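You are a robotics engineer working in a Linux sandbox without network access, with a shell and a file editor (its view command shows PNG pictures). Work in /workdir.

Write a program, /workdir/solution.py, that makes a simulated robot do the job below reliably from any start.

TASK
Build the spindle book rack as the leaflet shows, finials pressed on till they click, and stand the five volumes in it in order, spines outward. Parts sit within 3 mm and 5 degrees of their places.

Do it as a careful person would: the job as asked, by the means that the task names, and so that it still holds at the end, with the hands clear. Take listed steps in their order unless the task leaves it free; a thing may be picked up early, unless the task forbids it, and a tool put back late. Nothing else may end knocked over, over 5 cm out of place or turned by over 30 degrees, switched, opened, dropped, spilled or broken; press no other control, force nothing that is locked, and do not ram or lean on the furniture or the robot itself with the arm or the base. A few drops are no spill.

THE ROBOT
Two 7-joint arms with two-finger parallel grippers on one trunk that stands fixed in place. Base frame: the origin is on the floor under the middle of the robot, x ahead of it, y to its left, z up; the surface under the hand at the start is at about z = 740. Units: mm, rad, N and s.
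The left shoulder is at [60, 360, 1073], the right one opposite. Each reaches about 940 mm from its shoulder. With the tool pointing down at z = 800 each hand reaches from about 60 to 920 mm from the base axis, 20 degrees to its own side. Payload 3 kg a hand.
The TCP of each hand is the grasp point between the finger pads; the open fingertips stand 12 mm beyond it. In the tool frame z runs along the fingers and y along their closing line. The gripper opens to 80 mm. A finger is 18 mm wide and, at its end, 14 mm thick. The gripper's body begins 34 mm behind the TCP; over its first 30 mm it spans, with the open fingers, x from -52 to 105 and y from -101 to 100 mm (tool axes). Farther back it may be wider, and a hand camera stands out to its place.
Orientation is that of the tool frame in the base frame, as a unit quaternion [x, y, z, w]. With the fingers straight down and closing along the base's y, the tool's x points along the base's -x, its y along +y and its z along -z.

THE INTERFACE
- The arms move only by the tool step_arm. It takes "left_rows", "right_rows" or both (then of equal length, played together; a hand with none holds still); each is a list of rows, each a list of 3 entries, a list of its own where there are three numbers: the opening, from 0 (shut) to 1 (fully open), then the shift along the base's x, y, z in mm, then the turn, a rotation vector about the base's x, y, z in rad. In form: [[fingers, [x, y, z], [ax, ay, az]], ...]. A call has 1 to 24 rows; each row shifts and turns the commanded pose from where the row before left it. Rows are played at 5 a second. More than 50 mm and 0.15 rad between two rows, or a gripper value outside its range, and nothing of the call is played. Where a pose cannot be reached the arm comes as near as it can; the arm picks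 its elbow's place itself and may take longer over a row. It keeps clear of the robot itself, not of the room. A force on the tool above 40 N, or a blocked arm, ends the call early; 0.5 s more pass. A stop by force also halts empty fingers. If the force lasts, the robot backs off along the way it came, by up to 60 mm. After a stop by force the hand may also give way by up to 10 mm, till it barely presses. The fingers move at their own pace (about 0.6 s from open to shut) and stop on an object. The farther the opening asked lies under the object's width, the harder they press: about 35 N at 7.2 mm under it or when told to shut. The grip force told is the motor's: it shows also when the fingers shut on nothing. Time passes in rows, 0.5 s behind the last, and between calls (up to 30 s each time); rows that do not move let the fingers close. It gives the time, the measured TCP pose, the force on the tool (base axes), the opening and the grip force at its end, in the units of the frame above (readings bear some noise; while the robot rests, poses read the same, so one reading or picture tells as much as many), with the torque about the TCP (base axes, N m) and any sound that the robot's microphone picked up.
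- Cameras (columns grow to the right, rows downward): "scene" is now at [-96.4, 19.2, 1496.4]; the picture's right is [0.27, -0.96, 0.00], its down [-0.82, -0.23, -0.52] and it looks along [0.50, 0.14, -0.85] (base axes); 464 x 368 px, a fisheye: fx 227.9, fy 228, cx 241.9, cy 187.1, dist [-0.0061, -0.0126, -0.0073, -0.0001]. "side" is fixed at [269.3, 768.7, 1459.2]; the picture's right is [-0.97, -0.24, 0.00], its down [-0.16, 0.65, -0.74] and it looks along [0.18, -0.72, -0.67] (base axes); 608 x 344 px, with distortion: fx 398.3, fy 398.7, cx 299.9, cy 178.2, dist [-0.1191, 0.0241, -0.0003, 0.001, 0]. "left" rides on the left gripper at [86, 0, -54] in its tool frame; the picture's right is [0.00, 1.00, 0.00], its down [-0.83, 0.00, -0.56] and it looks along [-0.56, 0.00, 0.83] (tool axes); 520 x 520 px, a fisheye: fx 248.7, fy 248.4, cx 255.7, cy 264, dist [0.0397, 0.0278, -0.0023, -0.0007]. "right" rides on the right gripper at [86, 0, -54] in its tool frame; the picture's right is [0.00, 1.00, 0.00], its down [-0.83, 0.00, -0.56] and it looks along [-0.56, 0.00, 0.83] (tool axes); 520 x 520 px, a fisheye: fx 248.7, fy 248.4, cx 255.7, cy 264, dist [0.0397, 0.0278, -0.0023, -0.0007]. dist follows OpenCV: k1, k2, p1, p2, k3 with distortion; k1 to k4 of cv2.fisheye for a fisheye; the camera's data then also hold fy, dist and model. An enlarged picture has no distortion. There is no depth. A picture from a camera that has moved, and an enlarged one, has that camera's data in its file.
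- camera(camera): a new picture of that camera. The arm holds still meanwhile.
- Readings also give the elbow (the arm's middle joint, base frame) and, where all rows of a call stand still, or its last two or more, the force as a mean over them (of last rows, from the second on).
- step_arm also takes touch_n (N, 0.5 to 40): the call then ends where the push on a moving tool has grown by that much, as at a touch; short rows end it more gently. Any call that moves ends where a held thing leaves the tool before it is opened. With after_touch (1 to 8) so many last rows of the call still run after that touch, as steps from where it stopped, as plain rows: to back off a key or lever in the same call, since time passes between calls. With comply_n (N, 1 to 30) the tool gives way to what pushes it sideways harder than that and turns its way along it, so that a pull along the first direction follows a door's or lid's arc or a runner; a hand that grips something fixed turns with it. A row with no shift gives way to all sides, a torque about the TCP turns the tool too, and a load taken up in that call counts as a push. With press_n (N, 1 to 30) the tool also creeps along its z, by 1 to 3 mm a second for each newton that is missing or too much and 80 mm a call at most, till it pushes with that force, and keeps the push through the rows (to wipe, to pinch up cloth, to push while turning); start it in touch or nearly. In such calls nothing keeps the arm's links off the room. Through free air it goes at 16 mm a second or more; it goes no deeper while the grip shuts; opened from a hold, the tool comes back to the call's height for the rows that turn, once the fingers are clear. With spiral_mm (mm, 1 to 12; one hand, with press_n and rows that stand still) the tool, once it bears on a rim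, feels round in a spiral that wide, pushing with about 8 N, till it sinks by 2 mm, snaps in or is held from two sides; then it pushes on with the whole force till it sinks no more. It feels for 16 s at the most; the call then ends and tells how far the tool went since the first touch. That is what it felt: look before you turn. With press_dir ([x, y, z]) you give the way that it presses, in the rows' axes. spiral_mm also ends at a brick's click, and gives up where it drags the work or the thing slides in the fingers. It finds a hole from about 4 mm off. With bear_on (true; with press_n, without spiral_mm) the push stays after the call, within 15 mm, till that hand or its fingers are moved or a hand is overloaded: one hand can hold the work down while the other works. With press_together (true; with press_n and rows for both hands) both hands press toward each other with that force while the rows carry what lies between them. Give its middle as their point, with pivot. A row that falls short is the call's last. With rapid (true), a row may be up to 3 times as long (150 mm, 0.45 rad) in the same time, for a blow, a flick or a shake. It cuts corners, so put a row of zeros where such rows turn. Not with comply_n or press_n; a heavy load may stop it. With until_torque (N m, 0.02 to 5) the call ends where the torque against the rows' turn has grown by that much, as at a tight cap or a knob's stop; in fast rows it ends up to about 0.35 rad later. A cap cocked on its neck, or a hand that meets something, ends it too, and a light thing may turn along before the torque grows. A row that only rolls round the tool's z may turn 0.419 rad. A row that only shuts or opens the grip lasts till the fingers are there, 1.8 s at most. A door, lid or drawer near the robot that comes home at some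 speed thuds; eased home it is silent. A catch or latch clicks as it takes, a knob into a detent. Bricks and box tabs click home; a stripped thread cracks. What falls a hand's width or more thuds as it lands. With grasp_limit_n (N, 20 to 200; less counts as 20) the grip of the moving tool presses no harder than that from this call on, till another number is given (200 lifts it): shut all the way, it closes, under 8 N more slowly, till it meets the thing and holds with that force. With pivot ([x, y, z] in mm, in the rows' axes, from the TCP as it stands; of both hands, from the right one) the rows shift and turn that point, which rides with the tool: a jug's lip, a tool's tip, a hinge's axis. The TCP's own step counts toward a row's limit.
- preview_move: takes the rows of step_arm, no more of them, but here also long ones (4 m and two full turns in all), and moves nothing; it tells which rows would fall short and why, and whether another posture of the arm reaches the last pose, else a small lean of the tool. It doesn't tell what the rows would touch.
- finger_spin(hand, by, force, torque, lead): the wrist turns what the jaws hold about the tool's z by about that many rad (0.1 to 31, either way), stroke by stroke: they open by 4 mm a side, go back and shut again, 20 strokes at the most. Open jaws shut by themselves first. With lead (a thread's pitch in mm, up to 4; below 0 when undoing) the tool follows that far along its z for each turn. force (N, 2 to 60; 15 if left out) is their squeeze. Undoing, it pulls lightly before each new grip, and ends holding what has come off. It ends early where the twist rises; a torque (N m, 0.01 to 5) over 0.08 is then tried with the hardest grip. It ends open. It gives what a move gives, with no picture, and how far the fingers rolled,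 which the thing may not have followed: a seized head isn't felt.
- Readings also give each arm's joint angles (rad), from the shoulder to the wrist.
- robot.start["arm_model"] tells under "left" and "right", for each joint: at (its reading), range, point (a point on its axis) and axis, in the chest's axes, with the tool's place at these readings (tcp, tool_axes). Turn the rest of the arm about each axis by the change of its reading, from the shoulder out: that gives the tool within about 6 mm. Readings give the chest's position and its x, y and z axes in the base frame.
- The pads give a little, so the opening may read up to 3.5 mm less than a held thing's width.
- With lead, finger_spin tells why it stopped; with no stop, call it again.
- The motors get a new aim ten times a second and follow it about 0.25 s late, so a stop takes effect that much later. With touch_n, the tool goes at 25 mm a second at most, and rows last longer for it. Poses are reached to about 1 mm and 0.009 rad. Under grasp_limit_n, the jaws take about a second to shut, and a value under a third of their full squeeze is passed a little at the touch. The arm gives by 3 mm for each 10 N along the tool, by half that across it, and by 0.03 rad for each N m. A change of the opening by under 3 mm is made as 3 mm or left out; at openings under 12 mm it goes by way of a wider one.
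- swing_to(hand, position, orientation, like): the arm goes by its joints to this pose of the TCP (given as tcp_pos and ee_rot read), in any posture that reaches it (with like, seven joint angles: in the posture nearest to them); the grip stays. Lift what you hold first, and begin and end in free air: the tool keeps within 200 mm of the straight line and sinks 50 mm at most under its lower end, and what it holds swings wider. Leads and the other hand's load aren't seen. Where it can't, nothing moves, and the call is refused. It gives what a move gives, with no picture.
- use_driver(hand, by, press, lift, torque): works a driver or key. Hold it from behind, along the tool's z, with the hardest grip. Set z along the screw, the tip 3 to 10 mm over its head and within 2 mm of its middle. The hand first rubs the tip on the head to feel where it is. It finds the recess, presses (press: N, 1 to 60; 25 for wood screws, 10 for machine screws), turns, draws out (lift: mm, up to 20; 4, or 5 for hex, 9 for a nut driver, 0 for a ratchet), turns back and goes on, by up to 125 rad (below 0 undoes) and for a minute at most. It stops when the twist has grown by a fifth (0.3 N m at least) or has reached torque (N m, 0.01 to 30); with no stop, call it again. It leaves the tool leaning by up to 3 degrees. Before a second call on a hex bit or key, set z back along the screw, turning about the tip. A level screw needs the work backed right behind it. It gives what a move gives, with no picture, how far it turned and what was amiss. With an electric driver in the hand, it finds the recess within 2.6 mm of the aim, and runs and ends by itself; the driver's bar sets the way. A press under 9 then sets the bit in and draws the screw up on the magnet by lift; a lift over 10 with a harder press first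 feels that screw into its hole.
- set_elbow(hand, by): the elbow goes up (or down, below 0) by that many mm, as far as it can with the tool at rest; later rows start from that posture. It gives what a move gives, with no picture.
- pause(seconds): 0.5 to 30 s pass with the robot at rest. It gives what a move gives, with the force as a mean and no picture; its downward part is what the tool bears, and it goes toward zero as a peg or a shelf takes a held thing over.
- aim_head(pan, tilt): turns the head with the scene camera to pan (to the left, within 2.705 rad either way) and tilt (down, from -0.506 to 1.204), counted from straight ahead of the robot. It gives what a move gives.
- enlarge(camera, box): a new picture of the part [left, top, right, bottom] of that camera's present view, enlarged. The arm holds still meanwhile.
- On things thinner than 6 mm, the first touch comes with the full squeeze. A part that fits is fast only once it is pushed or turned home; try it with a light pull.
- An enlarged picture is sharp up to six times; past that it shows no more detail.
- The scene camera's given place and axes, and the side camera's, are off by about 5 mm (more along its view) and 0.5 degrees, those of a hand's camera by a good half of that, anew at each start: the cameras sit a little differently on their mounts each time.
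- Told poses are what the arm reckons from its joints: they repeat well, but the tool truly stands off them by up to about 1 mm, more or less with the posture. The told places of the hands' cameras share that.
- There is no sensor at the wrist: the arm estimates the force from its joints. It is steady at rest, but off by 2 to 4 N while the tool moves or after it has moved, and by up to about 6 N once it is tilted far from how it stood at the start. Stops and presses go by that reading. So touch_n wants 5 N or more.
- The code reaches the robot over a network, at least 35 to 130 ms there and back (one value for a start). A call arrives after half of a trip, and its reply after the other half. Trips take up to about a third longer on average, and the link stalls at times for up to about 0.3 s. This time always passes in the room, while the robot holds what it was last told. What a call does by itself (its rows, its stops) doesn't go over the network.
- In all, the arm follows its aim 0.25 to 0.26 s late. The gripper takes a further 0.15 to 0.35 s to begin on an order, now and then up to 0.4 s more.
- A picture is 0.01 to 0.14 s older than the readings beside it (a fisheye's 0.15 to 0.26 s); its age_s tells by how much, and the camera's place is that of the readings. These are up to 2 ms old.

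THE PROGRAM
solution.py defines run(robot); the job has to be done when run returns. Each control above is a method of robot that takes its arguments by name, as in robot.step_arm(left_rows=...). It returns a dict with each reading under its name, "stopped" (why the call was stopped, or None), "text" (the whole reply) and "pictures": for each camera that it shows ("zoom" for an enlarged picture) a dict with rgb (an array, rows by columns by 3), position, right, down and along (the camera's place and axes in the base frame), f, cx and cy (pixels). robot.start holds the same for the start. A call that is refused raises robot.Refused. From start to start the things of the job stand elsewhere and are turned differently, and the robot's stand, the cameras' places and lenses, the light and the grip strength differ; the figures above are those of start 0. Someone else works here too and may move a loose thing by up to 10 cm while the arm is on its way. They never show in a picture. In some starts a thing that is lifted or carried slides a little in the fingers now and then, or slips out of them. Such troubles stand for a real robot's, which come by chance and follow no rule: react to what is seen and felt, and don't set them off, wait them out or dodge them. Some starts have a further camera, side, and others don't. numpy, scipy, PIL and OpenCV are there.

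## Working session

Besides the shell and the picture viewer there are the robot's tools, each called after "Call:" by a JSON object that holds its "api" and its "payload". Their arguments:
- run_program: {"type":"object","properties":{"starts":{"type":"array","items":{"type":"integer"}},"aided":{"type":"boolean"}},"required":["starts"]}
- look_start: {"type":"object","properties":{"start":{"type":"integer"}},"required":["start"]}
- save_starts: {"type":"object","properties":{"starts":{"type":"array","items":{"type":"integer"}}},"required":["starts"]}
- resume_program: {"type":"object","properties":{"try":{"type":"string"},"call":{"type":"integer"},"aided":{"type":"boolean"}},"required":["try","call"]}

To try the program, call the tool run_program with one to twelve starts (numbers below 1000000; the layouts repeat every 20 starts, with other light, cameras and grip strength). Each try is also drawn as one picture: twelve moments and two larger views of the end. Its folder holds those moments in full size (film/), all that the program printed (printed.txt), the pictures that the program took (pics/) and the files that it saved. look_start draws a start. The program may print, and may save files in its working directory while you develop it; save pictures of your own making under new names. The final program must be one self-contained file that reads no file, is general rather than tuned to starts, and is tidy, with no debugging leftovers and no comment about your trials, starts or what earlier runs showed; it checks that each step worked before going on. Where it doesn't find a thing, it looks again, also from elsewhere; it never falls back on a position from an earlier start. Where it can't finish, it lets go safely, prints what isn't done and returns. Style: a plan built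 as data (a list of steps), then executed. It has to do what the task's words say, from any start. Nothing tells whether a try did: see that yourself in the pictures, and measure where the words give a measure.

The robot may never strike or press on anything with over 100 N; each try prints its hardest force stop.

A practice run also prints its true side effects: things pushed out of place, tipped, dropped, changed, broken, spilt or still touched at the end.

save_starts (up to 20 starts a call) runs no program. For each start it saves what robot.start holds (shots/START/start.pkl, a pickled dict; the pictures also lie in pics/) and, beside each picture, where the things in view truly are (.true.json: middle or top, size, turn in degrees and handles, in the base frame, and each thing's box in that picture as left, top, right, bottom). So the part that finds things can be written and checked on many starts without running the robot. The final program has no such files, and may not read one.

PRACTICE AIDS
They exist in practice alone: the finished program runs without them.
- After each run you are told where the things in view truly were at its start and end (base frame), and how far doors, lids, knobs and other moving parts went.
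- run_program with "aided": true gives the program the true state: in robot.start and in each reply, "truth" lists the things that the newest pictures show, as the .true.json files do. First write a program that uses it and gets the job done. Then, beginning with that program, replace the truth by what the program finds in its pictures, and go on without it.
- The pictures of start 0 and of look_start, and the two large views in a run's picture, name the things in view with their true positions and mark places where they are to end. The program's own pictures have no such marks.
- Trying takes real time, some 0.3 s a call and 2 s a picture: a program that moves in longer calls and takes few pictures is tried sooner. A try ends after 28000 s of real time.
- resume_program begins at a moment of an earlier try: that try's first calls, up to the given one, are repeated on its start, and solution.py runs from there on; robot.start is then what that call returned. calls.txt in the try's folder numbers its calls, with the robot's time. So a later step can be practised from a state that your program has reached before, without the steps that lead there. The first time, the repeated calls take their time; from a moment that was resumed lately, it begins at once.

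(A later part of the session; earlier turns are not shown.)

```bash
cd /workdir && cat dev/src/30_view.py dev/src/32_fit.py dev/src/34_scan.py dev/src/40_arm.py
```

```text
# ---------------------------------------------------------------- pictures

def camera_pose(picture):
    axes = np.array([picture["right"], picture["down"], picture["along"]]).T
    return frame(picture["position"], Rotation.from_matrix(axes).as_matrix())


def pixels(lens, local):
    """Where points, given in the camera's own frame, show in a picture with this lens."""
    x, y, z = np.moveaxis(local, -1, 0)
    if lens.get("model") == "fisheye":
        radius = np.maximum(np.hypot(x, y), 1e-9)
        theta = np.arctan2(radius, z)
        scale = theta * np.polyval([*lens["dist"][::-1], 1], theta ** 2) / radius
    else:
        scale = 1 / np.maximum(z, 1e-3)
    return np.stack([lens["cx"] + lens["f"] * x * scale, lens["cy"] + lens.get("fy", lens["f"]) * y * scale], -1)


class View:
    """A hand's picture as brightness, redness and yellowness (all logarithmic), with its camera."""

    def __init__(self, picture, tool, mount, blinds):
        self.lens, self.tool, self.blinds = picture, tool, blinds
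        self.enlarged = picture.get("model") != "fisheye"
        self.set_mount(mount)
        r, g, b = np.moveaxis(np.log(cv2.GaussianBlur(picture["rgb"].astype(np.float32), (0, 0), 0.7) + 6), -1, 0)
        self.colours = np.dstack([(r + g + b) / 3, r - g, g - b])

    def set_mount(self, mount):
        self.pose = self.tool @ mount
        self.eye = where(self.pose)

    def project(self, points):
        return pixels(self.lens, apply(inverse(self.pose), points))

    def covers(self, points, border=3):
        local = apply(inverse(self.pose), points)
        height, width = self.colours.shape[:2]
        u, v = np.moveaxis(pixels(self.lens, local), -1, 0)
        inside = (u > border) & (u < width - 1 - border) & (v > border) & (v < height - 1 - border)
        return inside & (local[..., 2] > 0.45 * length(local))

    def shows(self, points, screens=Boxes()):
        return self.covers(points) & ~(self.blinds + screens).hide(points, self.eye)

    def colour(self, points):
        """The colours at a list or a grid of points."""
        return self.sample(self.project(points))

    def sample(self, spots):
        grid = spots.reshape(len(spots), -1, 2).astype(np.float32)
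        found = cv2.remap(self.colours, grid, None, cv2.INTER_LINEAR, borderMode=cv2.BORDER_REPLICATE)
        return found.reshape(*spots.shape[:-1], 3)


def edge_steps(view, spots, normals, contrasts, reach, keep=6):
    """The strongest steps in colour across each edge: how far out they lie (pixels) and their weights."""
    half = int(np.clip(reach.max(), 6, 70))
    offsets = np.arange(-half - 2, half + 3)
    line = spots[:, None] + offsets[:, None] * normals[:, None]
    along = normals[:, None, ::-1] * (1, -1)
    colours = np.mean([view.sample(line + aside * along) for aside in (-2, 0, 2)], 0)
    steps = colours[:, :-2] - colours[:, 2:]
    size = length(steps * (1, 2, 2))
    known = contrasts.any(1)[:, None]
    score = np.where(known, np.maximum(np.einsum("nki,ni->nk", steps, contrasts), 0) + 0.25 * size, 0.6 * size)
    before, peak, after = score[:, :-2], score[:, 1:-1], score[:, 2:]
    places = offsets[2:-2] + np.clip(0.5 * (before - after) / np.minimum(before - 2 * peak + after, -1e-6), -0.5, 0.5)
    weights = peak ** 2 / (peak ** 2 + 0.09 ** 2) * (0.6 + 0.4 * np.minimum(peak / 0.4, 1))
    weights *= (peak >= before) & (peak > after) & (np.abs(places) < reach[:, None])
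    order = np.argsort(-weights, 1)[:, :keep]
    return np.take_along_axis(places, order, 1), np.take_along_axis(weights, order, 1)


def gather(staging, guess, spread):
    """For every edge that shows: how the unknowns move it, the steps found near it, and how big a mm is there."""
    sightings = staging(guess * spread)
    nudged = [staging((guess + 0.01 * e) * spread) for e in np.eye(len(spread))]
    found = []
    for k, (view, shape, pose, screens) in enumerate(sightings):
        edges = shape.outline(where(inverse(pose)))
        local = moved(edges, pose)
        points = apply(view.pose, local[:, 0])
        shown = view.covers(points) & ~screens.hide(points, view.eye)
        shown &= length(np.cross(local[:, 1], unit(local[:, 0]))) > 0.25
        if shown.sum() >= 4:
            edges, local = edges[shown], local[shown]
            spots = pixels(view.lens, local[:, 0])
            normals = unit(pixels(view.lens, local[:, 0] + 0.1 * local[:, 1]) - spots)[:, ::-1] * (1, -1)
            outward = pixels(view.lens, local[:, 0] + 0.1 * local[:, 2]) - spots
            normals *= np.where((normals * outward).sum(1) < 0, -1, 1)[:, None]
            slopes = np.stack([((pixels(view.lens, apply(other[k][2], edges[:, 0])) - spots) * normals).sum(1) * 100
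                               for other in nudged], 1)
            found.append((view, spots, normals, edges[:, 5], slopes, view.lens["f"] / length(local[:, 0])))
    return found


def adjust(staging, spread):
    """The unknowns that best lay the staged shapes' edges on the pictures, and the share of the edges that are then
    met. staging(unknowns) lists (view, shape, its pose in the camera's frame, what may hide it);
    spread tells how far each unknown is likely to lie from 0."""
    guess, support = np.zeros(len(spread)), 0.0
    for width, tries in ((1.0, 700), (0.25, 60)):
        found = gather(staging, guess, spread)
        if not found:
            break
        steps = [edge_steps(view, spots, normals, contrasts, 2.6 * width * length(slopes) + 4)
                 for view, spots, normals, contrasts, slopes, _ in found]
        places, weights = (np.concatenate(part).astype(np.float32) for part in zip(*steps))
        contrasts, slopes, scales = (np.concatenate([f[k] for f in found]) for k in (3, 4, 5))
        fine = np.maximum(0.7, 0.3 * scales)
        trust = min(0.5, 40 * len(found) / len(places))

        def meet(changes, blur):
            misses = places - (changes @ slopes.T).astype(np.float32)[..., None]
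            return misses, weights * np.exp(-0.5 * (misses / blur[:, None].astype(np.float32)) ** 2)

        def merit(changes, blur):
            met = meet(changes, blur)[1].max(-1)
            return trust * np.log(met + 0.15).sum(1) - 0.5 * ((guess + changes) ** 2).sum(1)

        changes = np.random.default_rng(0).normal(0, width, (tries, len(spread))) * (np.arange(tries) > 0)[:, None]
        rough = np.hypot(fine, 0.2 * width * length(slopes))
        changes = changes[np.argsort(-merit(changes, rough))[:8]]
        for share in (1, 1, 0.7, 0.7, 0.45, 0.45, 0.25, 0.25, 0.1, 0.1, 0, 0, 0):
            blur = fine + share * (rough - fine)
            misses, met = meet(changes, blur)
            met = trust * met / (met.sum(-1, keepdims=True) + 0.15) / blur[:, None] ** 2
            system = np.einsum("sn,ni,nj->sij", met.sum(-1), slopes, slopes, optimize=True) + np.eye(len(spread))
            changes += np.linalg.solve(system, ((met * misses).sum(-1) @ slopes - guess - changes)[..., None])[..., 0]
        change = changes[np.argmax(merit(changes, fine))]
        guess = guess + change
        known = contrasts.any(1)
        support = float(meet(change[None], 2 * fine)[1].max(-1)[0, known].sum() / max(known.sum(), 12))
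    return guess * spread, support


SEEN, GLIMPSED = 0.55, 0.4  # the support from which on a shape counts as found, and as being where it should be


@dataclass
class Match:
    """A pose for a shape, and the share of its edges that the pictures bear out."""
    pose: np.ndarray
    support: float


def best(matches):
    return max(matches, key=lambda match: match.support, default=Match(np.eye(4), 0.0))


def fit(shape, pose, views, spread, screens=Boxes()):
    """Moves a shape onto what the views show. spread holds its doubt: mm along, and degrees about, its own axes."""
    spread = np.r_[spread[:3], np.radians(spread[3:])]
    free = np.eye(6)[spread > 0]
    cameras = [(view, inverse(view.pose) @ pose, view.blinds + screens) for view in views]

    def staging(unknowns):
        change = nudge(unknowns @ free)
        return [(view, shape, seen @ change, hiding) for view, seen, hiding in cameras]

    unknowns, support = adjust(staging, spread[spread > 0])
    return Match(pose @ nudge(unknowns @ free), support)


def refit(shape, pose, views, spread, starts, screens=Boxes()):
    """Fits a shape that is most likely still at this pose, but may have moved: about as far as one of the starts."""
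    steady = fit(shape, pose, views, np.minimum(spread, (0.8, 0.8, 0.8, 0.4, 0.4, 0.4)), screens)
    shifted = max((fit(shape, pose @ start, views, spread, screens) for start in starts),
                  key=lambda match: match.support - (distance(match.pose, pose) + angle(match.pose, pose) / 2) / 200)
    return shifted if shifted.support > steady.support + 0.04 else steady


def layers(shape):
    """A shape's outline as it shows from above, sorted into level layers of one contrast each."""
    edges = [e for e in shape.outline(np.array([1.0, 1.0, 1e4])) if e[5].any() and abs(e[1, 2]) < 0.8]
    for axis, profile, contrast in shape.turned:
        if axis[2, 2] > 0.9 and profile[-1][0] - profile[0][0] > 20:
            heights, radii = np.transpose(profile)
            for z in np.arange(heights[0] + 4, heights[-1], 12):
                edges += list(moved(patch(circle(np.interp(z, heights, radii), sides=8), z, contrast, 99), axis))
    groups = {}
    for e in edges:
        groups.setdefault((round(e[0, 2] / 6), *e[5]), []).append(e)
    return [np.array(group) for group in groups.values() if len(group) >= 0.04 * len(edges)]


def slope_field(views, points, contrast):
    """How a colour rises over a level grid of points, as complex numbers up to size 1, averaged over the views."""
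    total, weights = 0, 0.1
    for view in views:
        level = (view.colour(points) @ contrast).astype(np.float32)
        slope = (cv2.Sobel(level, cv2.CV_32F, 0, 1) + 1j * cv2.Sobel(level, cv2.CV_32F, 1, 0)) / 4
        some = points[::3, ::3]
        weight = view.shows(some) * (350 / length(some - view.eye)) ** 2
        weight = cv2.resize(weight, level.shape[::-1])
        total, weights = total + weight * slope / np.hypot(np.abs(slope), 0.2), weights + weight
    return total / weights


def scan(shape, views, low, high, period=360.0, count=6, foot=TABLE, cell=3.0):
    """The likeliest upright poses of a shape between the corners low and high, best first."""
    groups = layers(shape)
    radius = max(length(group[:, 0, :2]).max() for group in groups)
    origin = np.subtract(low[:2], radius)
    size = [cv2.getOptimalDFTSize(int((high[k] - low[k] + 2 * radius) / cell) + 1) for k in (0, 1)]
    grid = origin + cell * np.moveaxis(np.indices(size), 0, -1)
    spectra = [fft.fft2(slope_field(views, np.dstack([grid, np.full(size, foot + group[:, 0, 2].mean())]),
                                    group[0, 5]).astype(np.complex64)) for group in groups]
    yaws = np.arange(0, period, min(20, np.degrees(1.8 * cell / radius)))
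    top, top_yaw = np.full(size, -1.0), np.zeros(size)
    for yaw in yaws:
        product = 0
        for group, spectrum in zip(groups, spectra):
            edges = moved(group, turn(Z, yaw))
            template = np.zeros(size, np.complex64)
            np.add.at(template, tuple(np.round(edges[:, 0, :2] / cell).astype(int).T), -unit(edges[:, 2, :2]) @ (1, 1j))
            product = product + spectrum * fft.fft2(template).conj()
        score = fft.ifft2(product).real / sum(map(len, groups))
        top_yaw[score > top] = yaw
        top = np.maximum(top, score)
    top[((grid < low[:2]) | (grid > high[:2])).any(-1)] = -1
    found = []
    for _ in range(count):
        peak = np.unravel_index(np.argmax(top), size)
        found.append(Match(flat(*grid[peak], foot, top_yaw[peak]), float(top[peak])))
        top[length(grid - grid[peak]) < 15] = -1
    return found


# ---------------------------------------------------------------- the arms

PALM = Boxes.spanning(
    (-20, 20, -101, 101, -112, -34),
    (-52, 32, -18, 18, -100, -46),
    (30, 84, -6, 6, -102, -68),
    (-45, 45, -97, 97, -160, -112),
) + Boxes([shift(92, 0, -68) @ turn(Y, -34)], [(12.5, 17, 12.5)])


FINGER = (Boxes.spanning((-9, 9, 0, 14.5, -7, 12), (-10.5, 10.5, 12, 27.5, -34, -23))
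          + Boxes([shift(0, 16.4, -18.4) @ turn(X, 38)], [(10, 5.5, 10.2)]))


def fingers(gap):
    return FINGER.at(shift(y=gap / 2)) + FINGER.at(turn(Z, 180) @ shift(y=gap / 2))


class Kinematics:
    """The joints of one arm, for finding out beforehand which poses it can take."""

    def __init__(self, model, chest):
        self.zero = np.array(model["at"])
        self.low, self.high = np.array(model["range"]).T
        self.points = np.array(model["point"]) + chest
        self.axes = unit(np.array(model["axis"]))
        self.twists = np.zeros((7, 4, 4))
        self.twists[:, :3, :3] = np.cross(np.eye(3), self.axes[:, None])
        self.twists[:, :3, 3] = np.cross(self.points, self.axes)
        self.tool = frame(np.array(model["tcp"]) + chest,
                          Rotation.from_matrix(np.array(model["tool_axes"]).T).as_matrix())
        self.shoulder = self.points[0]
        self.rest = np.array([0.0, 0.3, 0.0, 1.9, 0.0, 0.94, 0.0])
        self.side = float(np.sign(self.shoulder[1]))

    def forward(self, angles):
        """Tool poses, and a point on and the direction of each joint's axis."""
        turns = (angles - self.zero).T[..., None, None]
        twists = self.twists[:, None]
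        joints = np.eye(4) + np.sin(turns) * twists + (1 - np.cos(turns)) * (twists @ twists)
        links = np.stack(list(itertools.accumulate(joints, np.matmul)), 1)
        points = (links[..., :3, :3] @ self.points[..., None])[..., 0] + links[..., :3, 3]
        return links[:, -1] @ self.tool, points, (links[..., :3, :3] @ self.axes[..., None])[..., 0]

    def split(self, poses):
        """Each pose's bearing from the shoulder, its yaw within the wrist's range, and its lean."""
        offset = poses[..., :3, 3] - self.shoulder
        bearing = np.degrees(np.arctan2(offset[..., 1], offset[..., 0]))
        upright = poses[..., :3, :3] @ DOWN[:3, :3].T
        yaw = np.degrees(np.arctan2(upright[..., 1, 0] - upright[..., 0, 1], upright[..., 0, 0] + upright[..., 1, 1]))
        middle = bearing + self.side * np.degrees(self.low[6] + self.high[6]) / 2
        yaw = middle + wrap(yaw - middle)
        return bearing, yaw, rotvec(spin(np.multiply.outer(-np.radians(yaw), Z)) @ upright)

    def solve(self, poses):
        """Joint angles with the elbow up, and how far they stay from their limits (under 0: out of reach)."""
        poses = np.reshape(poses, (-1, 4, 4))
        bearing, yaw, _ = self.split(poses)
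        angles = np.tile(self.rest, (len(poses), 1))
        angles[:, 0] = -self.side * np.radians(bearing)
        angles[:, 6] = self.side * np.radians(yaw - bearing)
        weights = np.array([1, 1, 0.35, 1, 1, 1, 1])
        for step in range(30):
            tool, points, axes = self.forward(angles)
            error = np.concatenate([(poses[:, :3, 3] - tool[:, :3, 3]) / 300,
                                    np.cross(tool[:, :3, :3], poses[:, :3, :3], axis=1).sum(2) / 2], 1)
            jacobian = np.concatenate([np.cross(axes, tool[:, None, :3, 3] - points) / 300, axes], 2).swapaxes(1, 2)
            pull = np.zeros_like(angles)
            if step < 20:
                pull[:, 2], pull[:, 4] = -0.4 * angles[:, 2], -0.08 * angles[:, 4]
            weighted = jacobian * weights
            system = weighted @ jacobian.swapaxes(1, 2) + 0.002 * np.eye(6)
            wanted = np.linalg.solve(system, error[..., None] - jacobian @ pull[..., None])
            change = pull + (weighted.swapaxes(1, 2) @ wanted)[..., 0]
            change *= np.minimum(1, 0.4 / np.maximum(np.abs(change).max(1, keepdims=True), 1e-9))
            angles = np.clip(angles + change, self.low, self.high)
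            angles[:, 3] = np.maximum(angles[:, 3], 0.62)
        spare = np.minimum(angles - self.low, self.high - angles)
        spare[:, 3] = np.minimum(spare[:, 3], angles[:, 3] - 0.62)
        return angles, np.where(length(error) < 0.005, spare.min(1), -1.0)

    def link_gaps(self, angles, obstacles):
        """The least gap between the arm's links, taken as balls, and the obstacles."""
        tool, points, axes = self.forward(angles)
        elbow, wrist, back = points[:, 3], points[:, 5], -tool[:, :3, 2]
        balls = [(tool[:, :3, 3] + 185 * back, 52), (tool[:, :3, 3] + 225 * back, 52), (wrist, 62),
                 (wrist + 60 * axes[:, 5], 55), (wrist - 60 * axes[:, 5], 55)]
        balls += [(wrist + share * (elbow - wrist), 85) for share in (0.25, 0.5, 0.75, 1.0)]
        return np.min([obstacles.distances(centre).min(1, initial=999) - radius for centre, radius in balls], 0)

    def between(self, start, goal, step=25.0):
        """Poses from start (left out) to goal. The wrist goes straight but for a bend round the shoulder."""
        wrist = shift(z=-207)
        _, yaws, leans = self.split(np.array([start, goal]))
        points = np.linspace(where(start @ wrist), where(goal @ wrist), 100) - self.shoulder
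        radii = length(points[:, :2])
        points[:, :2] *= np.maximum(1, min(370, radii[0], radii[-1]) / radii)[:, None]
        walked = np.cumsum(length(np.diff(points, axis=0, prepend=points[:1])) + 1e-6)
        yawing, leaning = np.radians(yaws[1] - yaws[0]), length(leans[1] - leans[0])
        count = int(max(walked[-1] + 230 * leaning, 280 * np.hypot(yawing, leaning)) / step) + 1
        return [flat(*[np.interp(share * walked[-1], walked, values) for values in (points + self.shoulder).T],
                     yaws[0] + share * (yaws[1] - yaws[0]))
                @ frame(rotation=spin(leans[0] + share * (leans[1] - leans[0]))) @ DOWN @ inverse(wrist)
                for share in np.arange(1, count + 1) / count]
```

```bash
cd /workdir && cat dev/src/45_hand.py dev/src/50_world.py dev/src/52_survey.py
```

```text
class Trouble(Exception):
    """A step did not go as planned."""


class Hand:
    """One arm with its gripper and camera."""

    def __init__(self, robot, name):
        self.robot, self.name = robot, name
        self.kinematics = Kinematics(robot.start["arm_model"][name], np.array(robot.start["chest position"]))
        self.side = self.kinematics.side
        self.home = pointing((160, 720 * self.side, 1020), 75 * self.side)
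        self.other_arm = Boxes.spanning((-115, 480, -104, 104, 1000, 1550), (-80, 80, -80, 80, 700, 1000)).at(
            flat(60, -360 * self.side, 0, -60 * self.side))  # when it is parked
        self.read(robot.start)
        self.opening = min(self.gap, 80.0)
        self.lens = robot.start["pictures"][name]
        self.mount = inverse(self.pose) @ camera_pose(self.lens)  # the camera's pose in the tool's frame
        self.clicks = 0  # how many it has heard
        self.setbacks = []  # tool poses at which it came to grief, each with how much to shun it
        self.load = None  # the thing in the jaws
        self.held = None  # its pose in the tool's frame
        self.source = None  # the way back to where it was taken

    def read(self, reply):
        self.reply = reply
        self.pose = frame(reply[self.name + "_tcp_pos"], Rotation.from_quat(reply[self.name + "_ee_rot"]).as_matrix())
        self.gap = reply[self.name + "_finger_gap"]
        self.force = np.array(reply[self.name + "_contact_force"])
        self.angles = np.array(reply[self.name + "_joint angles"])

    def rows(self, poses):
        """The rows that lead through these poses, counted from where the tool truly is."""
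        return {self.name + "_rows": [
            [self.opening / 80, (where(b) - where(a)).tolist(), rotvec(b[:3, :3] @ a[:3, :3].T).tolist()]
            for a, b in zip([self.pose, *poses], poses)]}

    def reaches(self, poses):
        """Whether the robot itself expects to get through these poses."""
        some = poses[::-(len(poses) // 24 + 1)][::-1]
        return "fall short" not in self.robot.preview_move(**self.rows(some))["text"]

    def play(self, poses, **options):
        """Goes through the poses, one a row. Gives the reason for a stop, if there was one."""
        for first in range(0, len(poses), 24):
            some = poses[first:first + 24]
            self.read(self.robot.step_arm(**self.rows(some), **options))
            self.clicks += any(sound in str(self.reply.get("heard")) for sound in ("snap", "click"))
            if self.reply["stopped"]:
                return self.reply["stopped"]
            if "out of reach" in self.reply["text"] and distance(self.pose, some[-1]) + angle(self.pose, some[-1]) > 4:
                self.give_up(poses[-1], f"the {self.name} arm does not reach that far")
        return None

    def give_up(self, pose, reason, cost=np.inf):
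        self.setbacks.append((pose, cost))
        raise Trouble(reason)

    def line(self, goal, step=25.0, **options):
        return self.play(self.kinematics.between(self.pose, goal, step) + [goal], **options)

    def rise(self, by, step=15.0):
        return self.line(shift(z=by) @ self.pose, step)

    def set_fingers(self, opening, **options):
        self.opening = float(np.clip(opening, 0, 80))
        self.play([self.pose], **options)

    def posture(self):
        """The joint angles that the planning counts on for the present pose."""
        return self.kinematics.solve(self.pose)[0][0]

    def strays(self):
        return abs(self.angles - self.posture())[2] > 0.5

    def lift_elbow(self):
        self.read(self.robot.set_elbow(hand=self.name, by=400))

    def swing_back(self):
        """Takes the posture that is counted on; meanwhile the tool leaves its place a little."""
        with contextlib.suppress(self.robot.Refused):
            self.read(self.robot.swing_to(hand=self.name, position=where(self.pose).tolist(), like=self.posture().tolist(),
                                          orientation=self.reply[self.name + "_ee_rot"]))

    def body(self):
        """The room that the hand takes, with its load, in the tool's frame."""
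        body = PALM + fingers(max(self.gap, self.opening))
        return body + self.load.kind.shape.boxes.at(self.held) if self.load else body

    def upright_at(self, position):
        """A pose at or near this position that points down as steeply as the arm's reach allows."""
        poses = np.array([pointing(position + ahead * X, 0, tilt)
                          for ahead in (0, 40, -40, 80, -80, 160, -160) for tilt in (0, -10, -20, -30)])
        return poses[np.argmax(self.kinematics.solve(poses)[1] > 0.15)]

    def look(self, points=None):
        """A new view, enlarged to these points if there are any. It also shows how the load sits."""
        self.read(self.robot.pause(seconds=0.5))  # pictures lag, so the arm must have come to rest
        if points is None:
            picture = self.robot.camera(camera=self.name)["pictures"][self.name]
        else:
            spots = pixels(self.lens, apply(inverse(self.pose @ self.mount), points))
            size = self.lens["rgb"].shape[1::-1]
            middle, half = (spots.max(0) + spots.min(0)) / 2, np.maximum(np.ptp(spots, axis=0) / 2, 40)
            low = np.clip(middle - half, 0, np.subtract(size, 80))
            box = [*low, *np.clip(middle + half, low + 80, size)]
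            picture = self.robot.enlarge(camera=self.name, box=[float(v) for v in box])["pictures"]["zoom"]
        view = View(picture, self.pose, self.mount, (PALM[:1].grown(-1) + fingers(self.gap).grown(0.5)).at(self.pose))
        if self.load:
            self.measure_load(view)
            view.blinds += self.load.kind.shape.boxes.grown(1).at(self.load.pose)
        return view

    def load_pose(self):
        return self.pose @ self.held

    def grips(self, width):
        return -3.5 < self.gap - width < 2

    def measure_load(self, view):
        """Finds how the load sits in the jaws: it may have slid along them and turned about their closing line."""
        shape = self.load.kind.shape
        if shape is FINIAL:
            pivot, spread = self.held @ BALL, (3, 0.7, 2, 2.5, 6, 0)
            starts = [turn(Y, swing) for swing in (0, -15, 15)]
        else:
            pivot, spread = np.eye(4), (1.5, 0.3, 2.5, 0.3, 2, 0.3)
            starts = [shift(*-slide * self.pose[2, :3] * (1, 0, 1)) for slide in (0, 6, 12, 18)]
        before = self.pose @ pivot
        found = refit(shape.at(inverse(pivot) @ self.held), before, [view], spread, starts)
        change = inverse(before) @ found.pose
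        if shape is FINIAL:  # only its size tells how far it is from the camera, and not well
            change[0, 3] *= abs(change[0, 3] - 1) > 3
        if found.support > GLIMPSED and (view.enlarged or shape is not FINIAL):
            self.held = pivot @ change @ inverse(pivot) @ self.held
        self.load.pose = self.load_pose()


# ---------------------------------------------------------------- what is known of the table

@dataclass(eq=False)
class Thing:
    """A part, where it was last seen, and its seat once it is in the rack."""
    part: str
    pose: np.ndarray
    seat: Seat = None

    @property
    def kind(self):
        return KINDS[self.part]


class World:
    def __init__(self):
        self.rack = None
        self.leaflet = None
        self.things = []
        self.holders = Shape(Boxes())
        self.places = {}  # where parts stand in each holder
        self.backdrop = Boxes()
        self.spots = np.zeros((0, 2))

    def seated(self, seat):
        return next((thing for thing in self.things if thing.seat is seat), None)

    def loose(self, part=None):
        return [thing for thing in self.things if not thing.seat and part in (None, thing.part)]

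    def lying(self):
        """The loose parts that lie on the table itself."""
        return [thing for thing in self.loose() if thing.kind.shape.boxes.lowest(thing.pose) < TABLE + 3]

    def missing(self, part):
        return sum(seat.part == part for seat in SEATS) - sum(thing.part == part for thing in self.things)

    def move_rack(self, pose):
        self.rack = pose
        for thing in self.things:
            if thing.seat:
                thing.pose = pose @ thing.seat.pose

    def rack_shape(self):
        return Shape.joined([BASE] + [thing.kind.shape.at(thing.seat.pose) for thing in self.things if thing.seat])

    def solids(self, which, but, rack):
        """The boxes or the cores of all that stands on the table, but for some things or the base."""
        solids = [getattr(thing.kind.shape, which).at(thing.pose) for thing in self.things
                  if thing not in but and (rack or not thing.seat)]
        if rack and self.rack is not None and BASE not in but:
            solids.append(getattr(BASE, which).at(self.rack))
        return sum(solids, getattr(self.holders, which))

    def obstacles(self, *but, rack=True):
        return self.solids("boxes", but, rack) + self.backdrop

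    def screens(self, *but, rack=True):
        return self.solids("cores", but, rack)

    def bears(self, boxes, poses):
        """For each pose, whether these boxes would lie well on the table top."""
        corners = (poses[:, :2, :3] @ boxes.corners()[::2].T + poses[:, :2, 3:]).swapaxes(1, 2)
        return KDTree(self.spots).query(corners)[0].max(-1) < 36

    def before(self, seat, rack, spare=None):
        """The world as it will be when this seat's turn comes, with the rack at that pose and one thing spared."""
        world = copy.copy(self)
        world.things = [thing if thing is spare else copy.copy(thing) for thing in self.things]
        for earlier in SEATS[:SEATS.index(seat)]:
            free = [thing for thing in world.loose(earlier.part) if thing is not spare]
            if free and not world.seated(earlier):
                free[0].seat = earlier
        world.move_rack(rack)
        return world


# ---------------------------------------------------------------- finding things

HALF_TURNS = (np.eye(4), shift(0, -16) @ turn(Z, 180), turn(Z, 180))  # the base looks much alike after these
WHOLE_TABLE = np.array([(200, -700), (950, 620)])


def around(pose, reach):
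    return where(pose)[:2] + np.array([[-reach], [reach]])


def find_rack(world, views, region, doubt=1.0):
    """The rack, as far as it is built, in that region; doubt is how far the cameras' places may be off."""
    shape = world.rack_shape()
    spread = (3 * doubt, 3 * doubt, doubt, 0, 0, 1.5)
    poses = [match.pose @ turned for match in scan(shape, views, *region, count=3) for turned in HALF_TURNS]
    poses += [] if world.rack is None else [world.rack]
    found = best(fit(shape, pose, views, spread, world.screens(rack=False)) for pose in poses)
    return Match(flat(*where(found.pose)[:2], TABLE, heading(found.pose)), found.support)


def calibrate_camera(hand, rack, base_views, finger_views):
    """Finds where the hand's camera truly sits, from how it shows the finger pads and the level base."""
    mount = hand.mount

    def pads(error):
        return [(view, PADS[side], inverse(error @ mount) @ shift(y=side * gap / 2), Boxes())
                for view, gap in finger_views for side in (-1, 1)]

    offset = shift(*adjust(lambda unknowns: pads(shift(*unknowns)), np.full(3, 3.5))[0])
    poses = []
    for view in base_views:
        view.set_mount(offset @ mount)
        found = best(fit(BASE, rack @ turned, [view], (5, 5, 1.5, 0, 0, 1.5)) for turned in HALF_TURNS)
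        poses.append(flat(*where(found.pose)[:2], TABLE, heading(found.pose)))

    def staging(unknowns):
        error = nudge(unknowns[:6]) @ offset
        return pads(error) + [(view, BASE, inverse(view.tool @ error @ mount) @ pose @ flat(*own), view.blinds)
                              for view, pose, own in zip(base_views, poses, unknowns[6:].reshape(-1, 4))]

    unknowns, support = adjust(staging, np.r_[[0.7] * 3, [0.006] * 3, [1.5, 1.5, 0.5, 0.4] * len(base_views)])
    hand.mount = nudge(unknowns[:6]) @ offset @ mount
    return Match(poses[-1] @ flat(*unknowns[-4:] * (1, 1, 0, 1)), support)


def find_backdrop(world, views):
    """The leaflet behind the rack and the wall behind the leaflet."""
    x, y, _ = where(world.rack)
    leaflet = best(fit(LEAFLET, shift(x + dx, y + dy, TABLE), views[:2], (12, 12, 0, 0, 0, 1), world.screens())
                   for dx in range(70, 260, 30) for dy in range(-120, 121, 30))
    leaflet = fit(LEAFLET, leaflet.pose, views, (3, 3, 1, 0, 0, 1), world.screens())
    if leaflet.support < SEEN:
        raise Trouble("the leaflet is not to be seen")
    wall = fit(WALL, leaflet.pose @ shift(100), views, (6, 0, 0, 0, 0, 0), world.screens())
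    world.leaflet = leaflet.pose
    world.backdrop = (LEAFLET.boxes.at(leaflet.pose)
                      + WALL.boxes.at(wall.pose if wall.support > SEEN else leaflet.pose @ shift(85)))


def find_holder(world, views, name):
    """Adds a holder to the world, and gives the poses of the parts in it."""
    holder, part, places = HOLDERS[name]
    shape = sum((part.at(place) for place in places), holder)
    found = best(fit(shape, match.pose, views, (3, 3, 0, 0, 0, 2), world.screens())
                 for match in scan(shape, views, *WHOLE_TABLE, 360 if name == "volume" else 180, 3))
    if found.support < 0.4:
        raise Trouble(f"the {name}s are not to be seen")
    world.holders += holder.at(found.pose)
    world.places[name] = [found.pose @ place for place in places]
    return world.places[name]


def tint(views, points, screens):
    """The redness and yellowness at each of the points, by the views that show it; not a number if none does."""
    shown = np.array([view.shows(points, screens) for view in views])[..., None]
    total = (shown * [view.colour(points)[:, 1:] for view in views]).sum(0)
    return total / np.where(shown.any(0), shown.sum(0), np.nan)


def name_volumes(world, views, poses, table):
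    """Tells the volumes at these poses apart by the colours of their covers."""
    screens = sum((BOOK.cores.at(pose) for pose in poses), world.screens())
    cover = np.array([(x, y, z) for x in (-12, 12) for y in range(-40, 41, 20) for z in range(90, 136, 15)]
                     + [(x, -50, z) for x in (-8, 8) for z in range(90, 136, 15)])
    hues = unit(np.array([np.nanmedian(tint(views, apply(pose, cover), screens), 0) for pose in poses]) - table + (0.07, 0.15))
    likeness = hues @ np.array(list(COVERS.values()))[:, 1:].T
    order = max(itertools.permutations(COVERS), key=lambda order: sum(
        likeness[k, list(COVERS).index(colour)] for k, colour in enumerate(order)))
    return [Thing(colour + " volume", pose) for colour, pose in zip(order, poses)]


def seam(pose, views, screens):
    """How plainly the fine line shows that parts the lap of a short rail at this pose from its body."""
    points = apply(pose, [[(x, y, 14) for y in range(-6, 7)] for x in np.arange(43.5, 50.6, 0.25)])
    profiles = [view.colour(points)[..., 0].mean(1) for view in views if view.shows(points[::7, ::4], screens).all()]
    return sum(max(0.0, (np.minimum(p[:-16], p[16:]) - p[8:-8]).max()) for p in profiles) / max(len(profiles), 1)


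def match_resting(shape, pose, views, screens):
    """The best fit of a shape that rests about there. A finial may point any way, a short rail either way."""
    middle = shift(*shape.boxes.at(pose).middle())
    rest = inverse(middle) @ pose
    yaws = range(0, 360, 30 if shape is FINIAL else 180 if shape is SHORT_RAIL else 360)
    spread = (3, 3, 0, 0, 0, 10) if shape is FINIAL else (3, 3, 0.5 * views[0].enlarged, 0, 0, 2)
    found = max((fit(shape.at(rest), middle @ turn(Z, yaw), views, spread, screens) for yaw in yaws), key=lambda match:
                match.support + (3 * seam(match.pose @ rest, views, screens) if shape is SHORT_RAIL else 0))
    return Match(found.pose @ rest, found.support)


def find_loose(world, views, part, region, count):
    """Adds up to count more parts of this kind, lying free in the region, to the world."""
    kind = KINDS[part]
    found = []
    for match in scan(kind.shape.at(kind.rest), views, *region, 360 if kind.shape is FINIAL else 180, count + 5):
        if match.support > 0.25 and kind.shape.boxes.gaps(match.pose @ kind.rest, world.obstacles())[0] > -6:
            close = match_resting(kind.shape, match.pose @ kind.rest, views, world.screens())
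            found.append(Match(close.pose, (2 * close.support + match.support) / 3))
    added = []
    for match in sorted(found, key=lambda match: -match.support):
        if match.support > SEEN and len(added) < count and kind.shape.boxes.gaps(match.pose, world.obstacles())[0] > -4:
            added.append(Thing(part, match.pose))
            world.things.append(added[-1])
    return added


def find_missing(world, views):
    """Looks for the parts that are not accounted for: in the holders, in the next empty seat and on the table."""
    due = next((seat for seat in SEATS if not world.seated(seat)), None)
    for part, kind in KINDS.items():
        places = [(place, None) for place in world.places.get(part.split()[-1], ())]
        places += [(world.rack @ due.pose, due)] if due and due.part == part else []
        for place, seat in places:
            if world.missing(part) and all(distance(thing.pose, place) > 10 for thing in world.things):
                found = (fit(kind.shape, place, views, (1, 1, 2, 0, 0, 1), world.screens()) if seat else
                         match_resting(kind.shape, place, views, world.screens()))
                if found.support > SEEN:
                    world.things.append(Thing(part, found.pose, seat))
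        if world.missing(part) and kind.rest is not None:
            find_loose(world, views, part, WHOLE_TABLE, world.missing(part))


def table_tint(world, views):
    """The table's own redness and yellowness, as it shows before the rack."""
    points = where(world.rack) + [(x, y, 0) for x in range(-220, -90, 12) for y in range(-300, 100, 12)]
    return np.nanmedian(tint(views, points, world.screens()), 0)


def find_spots(world, views, table):
    """A grid of places where the table top goes on for a good way all round."""
    grid = np.moveaxis(np.mgrid[200:950:15, -700:400:15], 0, -1).astype(float)
    points = np.c_[grid.reshape(-1, 2), np.full(grid[..., 0].size, TABLE)]
    wooden = tint(views, points, world.screens())[:, 1] > table[1] - 0.07
    top = (wooden | (world.obstacles().distances(points).min(1) < 20)).reshape(grid.shape[:2]).astype(np.uint8)
    top = cv2.erode(cv2.morphologyEx(top, cv2.MORPH_CLOSE, np.ones((3, 3))), np.ones((7, 7)), borderValue=0)
    world.spots = grid[::2, ::2][top[::2, ::2] > 0]
```

```bash
cd /workdir && cat dev/src/55_plan.py
```

```text
# ---------------------------------------------------------------- planning

TAKE_PLAY, LEAVE_PLAY = 9.0, 6.0  # how much wider than the part the jaws stand to take it and to leave it
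LOOK_RISE = 40.0
HOOK_PLAY = 3.0
CLEAR_HEIGHTS = (TABLE + 155, TABLE + 200)  # over the rack, and over the books in it


@dataclass
class Way:
    """One way to take a part or to leave it, with the tool's pose for that."""
    cost: float
    hand: Hand = None
    grip: Grip = None
    tool: np.ndarray = None
    target: np.ndarray = None
    release: float = 0.0


NO_WAY = Way(np.inf)


def cheapest(ways):
    return min(ways, key=lambda way: way.cost, default=NO_WAY)


def rate(hand, tools, opening, obstacles):
    """How awkward each of these tool poses is when it is reached from straight above; infinite if it cannot be."""
    shape, tools = tools.shape[:-2], tools.reshape(-1, 4, 4)
    body, obstacles = PALM + fingers(opening), obstacles + hand.other_arm
    costs = np.where(body.lowest(tools) > TABLE - 1, 0.0, np.inf)
    for pose, cost in hand.setbacks:
        turned = np.degrees(length(tools[:, :3, :3] - pose[:3, :3]).max(1))
        apart = np.maximum(turned, length(tools[:, :2, 3] - pose[:2, 3]))
        costs += np.where(apart < 10, cost, np.where(apart < 35, min(cost, 6) / 2, 0))
    for lift in (0, 15, 30, 45, 65, 90):
        open_ = np.isfinite(costs)
        gaps = body.gaps(shift(z=lift) @ tools[open_], obstacles, 12.0)
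        costs[open_] = np.maximum(costs[open_], np.where(gaps > 2, (12 - gaps) ** 2 / 20, np.inf))
    for lift in (0, 140):
        open_ = np.isfinite(costs)
        if open_.any():
            angles, spare = hand.kinematics.solve(shift(z=lift) @ tools[open_])
            gaps = hand.kinematics.link_gaps(angles, obstacles)
            strain = (20 * np.maximum(0.55 - spare, 0) ** 2 + 0.1 * (angles[:, 4] ** 2 + angles[:, 6] ** 2)
                      + np.maximum(35 - gaps, 0) / 20)
            costs[open_] += np.where((spare > 0.1) & (gaps > 8), strain, np.inf)
    return (costs + length(tools[:, :2, 3] - hand.kinematics.shoulder[:2]) / 400).reshape(shape)


def ways_to_take(world, hand, thing, poses=None, grips=None):
    """For each grip, the best way to take the thing where it is; or, for each of other poses, those ways."""
    kind, grips = thing.kind, grips or thing.kind.grips
    places = np.array([thing.pose] if poses is None else poses)
    turns = kind.turns() if places[0, 2, 2] > 0.7 else np.eye(4)[None]
    tools = places[:, None, None] @ turns @ np.array([grip.pose for grip in grips])[:, None]
    costs = rate(hand, tools, kind.width + TAKE_PLAY, world.obstacles(thing))
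    ways = [[Way(cost.min() + grip.cost, hand, grip, tool[cost.argmin()], place)
             for grip, cost, tool in zip(grips, some_costs, some_tools)]
            for place, some_costs, some_tools in zip(places, costs, tools)]
    return ways[0] if poses is None else ways


def ways_to_seat(world, hand, seat, thing=None, grips=None):
    """For each grip, the best way to let a part down into its seat."""
    kind, grips = KINDS[seat.part], grips or KINDS[seat.part].grips
    targets = world.rack @ seat.pose @ kind.turns()
    lifts = np.array([shift(z=release) for release in kind.releases])
    tools = lifts[:, None] @ targets @ np.array([grip.pose for grip in grips])[:, None, None]
    yielding = map(world.seated, VOLUME_SEATS if seat in VOLUME_SEATS else ())
    costs = rate(hand, tools, kind.width + LEAVE_PLAY, world.obstacles(thing, *yielding))
    costs += 0.15 * np.array(kind.releases)[:, None]
    best = [np.unravel_index(cost.argmin(), cost.shape) for cost in costs]
    return [Way(cost[i, j], hand, grip, tool[i, j], targets[j], kind.releases[i])
            for grip, cost, tool, (i, j) in zip(grips, costs, tools, best)]


def fingertips(tilt):
    """The tool's pose with the lowest edge of its fingertips level with the origin."""
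    return pointing((0, 0, 9 * abs(np.sin(np.radians(tilt)))), 0, tilt) @ shift(z=-12)


def way_to_touch(hands, tools, opening, obstacles, motion=np.eye(4)):
    """The best of these tool poses, for a hand that is then to follow the motion."""
    tools = np.array(tools)
    leans = np.degrees(np.arccos(np.clip(-tools[:, 2, 2], -1, 1)))
    ways = []
    for hand in hands:
        costs = rate(hand, np.array([tools, motion @ tools]), opening, obstacles).max(0) + leans / 5
        ways.append(Way(costs.min(), hand, tool=tools[costs.argmin()]))
    return cheapest(ways)


def way_to_press(world, hands, thing, motion=np.eye(4)):
    """The best way to set the shut fingers on the top of a thing."""
    boxes = thing.kind.shape.boxes.at(thing.pose)
    top = [*boxes.middle()[:2], boxes.corners()[:, 2].max()]
    tools = [flat(*top, yaw) @ fingertips(tilt) for yaw in range(0, 360, 15) for tilt in (0, -10, -20, -30)]
    return way_to_touch(hands, tools, 0, world.obstacles(thing), motion)


def take_costs(world, hands, thing, poses):
    """How awkward it is to take the thing at each of these poses, by any grip."""
    grips = [*thing.kind.grips, *thing.kind.other_grips]
    return np.min([[cheapest(ways).cost for ways in ways_to_take(world, hand, thing, poses, grips)] for hand in hands], 0)


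def can_take(world, hands, thing):
    return take_costs(world, hands, thing, [thing.pose])[0] < np.inf


def way_to_slide(world, hands, thing):
    """How to slide a thing under the fingertips, over the table to where it can be taken."""
    boxes = thing.kind.shape.boxes
    tight = min(4.0, boxes.gaps(thing.pose, world.obstacles(thing))[0] - 1)
    ways = np.array([-turn(Z, yaw)[:3, 0] for yaw in sorted(np.arange(-180, 180, 15), key=abs)])
    for far in range(20, 160, 10) if thing in world.lying() and thing.kind.width < 21 else ():
        poses = np.array([[shift(*(far - short) * way) @ thing.pose for short in (0, 15)] for way in ways])
        free = boxes.gaps(poses[:, 0], world.obstacles(thing)) > tight
        ways, poses = ways[free], poses[free]
        for goal, almost in poses[world.bears(boxes, poses[:, 0])]:
            if take_costs(world, hands, thing, [goal, almost]).max() < 12:
                way = way_to_press(world, hands, thing, goal @ inverse(thing.pose))
                if way.cost < np.inf:
                    way.target = goal
                    return way
        if not len(ways):
            break
    return NO_WAY


def far_side(rack):
    """The rack's frame, turned such that its y points away from the robot."""
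    return rack if rack[0, 1] > 0 else rack @ turn(Z, 180)


def way_to_hook(world, hands, goal):
    """The best way to set the open fingers behind the base, to draw it to goal."""
    tools = [far_side(world.rack) @ flat(0, 72.6 + 9 + HOOK_PLAY - tilt / 5, 21, 90) @ fingertips(tilt)
             for tilt in range(0, -31, -5)]
    return way_to_touch(hands, tools, 80, world.obstacles(BASE), goal @ inverse(world.rack))


def direct_way(world, hands, thing, seat):
    """The best way to take the thing such that the same grip also seats it."""
    ways = []
    for hand in hands:
        takes = [way for way in ways_to_take(world, hand, thing) if way.cost < np.inf]
        if takes:
            for take, leave in zip(takes, ways_to_seat(world, hand, seat, thing, [way.grip for way in takes])):
                take.cost += leave.cost
                ways.append(take)
    return cheapest(ways)


def detour(world, later, hands, thing, seat):
    """How to take the thing now and where to leave it, so that in the later world it can be taken and seated."""
    kind = thing.kind
    takes, seatings = [], []
    for hand in hands:
        ways = ways_to_take(world, hand, thing, grips=[*kind.grips, *kind.other_grips])
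        takes += sorted(ways, key=lambda way: way.cost)[:2]
        seatings += sorted(ways_to_seat(later, hand, seat, thing), key=lambda way: way.cost)[:2]
    takes, seatings = ([way for way in ways if way.cost < np.inf] for ways in (takes, seatings))
    if not (takes and seatings) or kind.rest is None:
        return NO_WAY, NO_WAY
    yaws = np.arange(0, max(kind.period, 180) if kind.rest[2, 2] > 0.7 else 360, 30)
    spots = world.spots[np.argsort(length(world.spots - where(later.rack)[:2] + (220, 0)))]
    poses = np.array([flat(*spot, TABLE, yaw) @ kind.rest for spot in spots for yaw in yaws])
    poses = poses[kind.shape.boxes.gaps(poses, world.obstacles(thing) + later.obstacles(thing)) > 38]
    poses = poses[world.bears(kind.shape.boxes, poses)]
    for first in range(0, len(poses), 120):
        some = poses[first:first + 120]
        onward = np.min([[ways[0].cost + way.cost for ways in ways_to_take(later, way.hand, thing, some, [way.grip])]
                         for way in seatings], 0)
        pairs = [(take.cost + leave.cost + cost, take, leave) for take in takes
                 for (leave,), cost in zip(ways_to_take(world, take.hand, thing, some, [take.grip]), onward)]
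        cost, take, leave = min(pairs, key=lambda pair: pair[0])
        if cost < np.inf:
            return take, leave
    return NO_WAY, NO_WAY


def rack_path(start, goal):
    """Poses of the rack as it slides from start to goal."""
    count = int(distance(start, goal) / 5 + angle(start, goal)) + 1
    return np.array([flat(*(where(start) + share * (where(goal) - where(start))),
                          heading(start) + share * wrap(heading(goal) - heading(start)))
                     for share in np.arange(1, count + 1) / count])


def first_seat(world, thing):
    return next(seat for seat in SEATS if seat.part == thing.part and not world.seated(seat))


def roomy_pose(world, hands):
    """A pose of the rack, near the present one, at which the hands have room at every empty seat and loose part."""
    fixed = world.holders.boxes + world.backdrop
    tight = min(5.0, BASE.boxes.gaps(world.rack, fixed)[0] - 1)
    empty = sorted((seat for seat in SEATS if not world.seated(seat)), key=lambda seat: seat.part != "long rail")
    due = min(empty, key=SEATS.index)

    def gettable(thing, pose):
        now = world.before(due, pose, thing)
        return (can_take(now, hands, thing) or can_take(world.before(first_seat(world, thing), pose, thing), hands, thing)
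                or way_to_slide(now, hands, thing).cost < np.inf)

    def roomy(seat, pose, limit):
        limit += 4 * (seat.part != "long rail")
        return any(cheapest(ways_to_seat(world.before(seat, pose), hand, seat)).cost < limit for hand in hands)

    far = far_side(world.rack)
    moves = {(ahead * drift, -ahead, 0, np.clip(-wrap(heading(far), 90), -1, 1) * ahead * twist)
             for ahead in range(0, 190, 10) for drift in (0, -0.2, 0.2) for twist in (0, 0.1)}
    poses = [far @ flat(*move) @ inverse(far) @ world.rack for move in sorted(moves, key=lambda move: np.abs(move) @ (4, 1, 0, 4))]
    poses = [pose for pose in poses if BASE.boxes.gaps(rack_path(world.rack, pose), fixed).min() >= tight]
    trapped = [thing for thing in world.lying() if not gettable(thing, world.rack) and gettable(thing, shift(z=-1000))]
    for freed, limit in itertools.product((trapped, []), (6.0, np.inf)):
        for pose in poses:
            if all(gettable(thing, pose) for thing in freed) and all(roomy(seat, pose, limit) for seat in empty):
                return pose
    raise Trouble("there is no room for the hands at the rack")


def routes(hand, goal, obstacles, front):
    """Ways from where the hand is to goal, as legs of poses: up, across and down, turning well short of x = front."""
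    between, body = hand.kinematics.between, hand.body()

    def raised(pose, height):
        return shift(z=max(0.0, height - body.lowest(pose))) @ pose

    def drawn_back(pose, back):
        return shift(min(0.0, front - back - pose[0, 3])) @ pose

    def free(legs, margins):
        poses = np.array([pose for leg in legs for pose in leg])
        if any((body.gaps(np.array(leg), obstacles) < margin).any() for leg, margin in zip(legs, margins)):
            return False
        angles, spare = hand.kinematics.solve(poses)
        return spare.min() > 0.02 and hand.kinematics.link_gaps(angles, obstacles).min() > 0

    start = hand.pose
    tight = min(10.0, body.gaps(np.array([start, goal]), obstacles).min() - 1)
    legs = [between(start, goal, 15)]
    if distance(start, goal) < 70 and angle(start, goal) < 25 and free(legs, [tight]):
        yield legs
    for margin, back, height in itertools.product((20, 6), (-1000, 130, 200, 270), CLEAR_HEIGHTS):
        over = [raised(start, height), raised(goal, height)]
        stops = [over[0], drawn_back(over[0], back), drawn_back(over[1], back), over[1]]
        across = [raised(pose, height) for a, b in zip(stops, stops[1:]) for pose in between(a, b, 35)]
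        legs = [between(start, over[0], 25), across, between(over[1], goal, 20)]
        if free(legs, [min(tight, 0), min(margin, body.gaps(np.array(over), obstacles).min() - 1), min(tight, 0)]):
            yield legs
```

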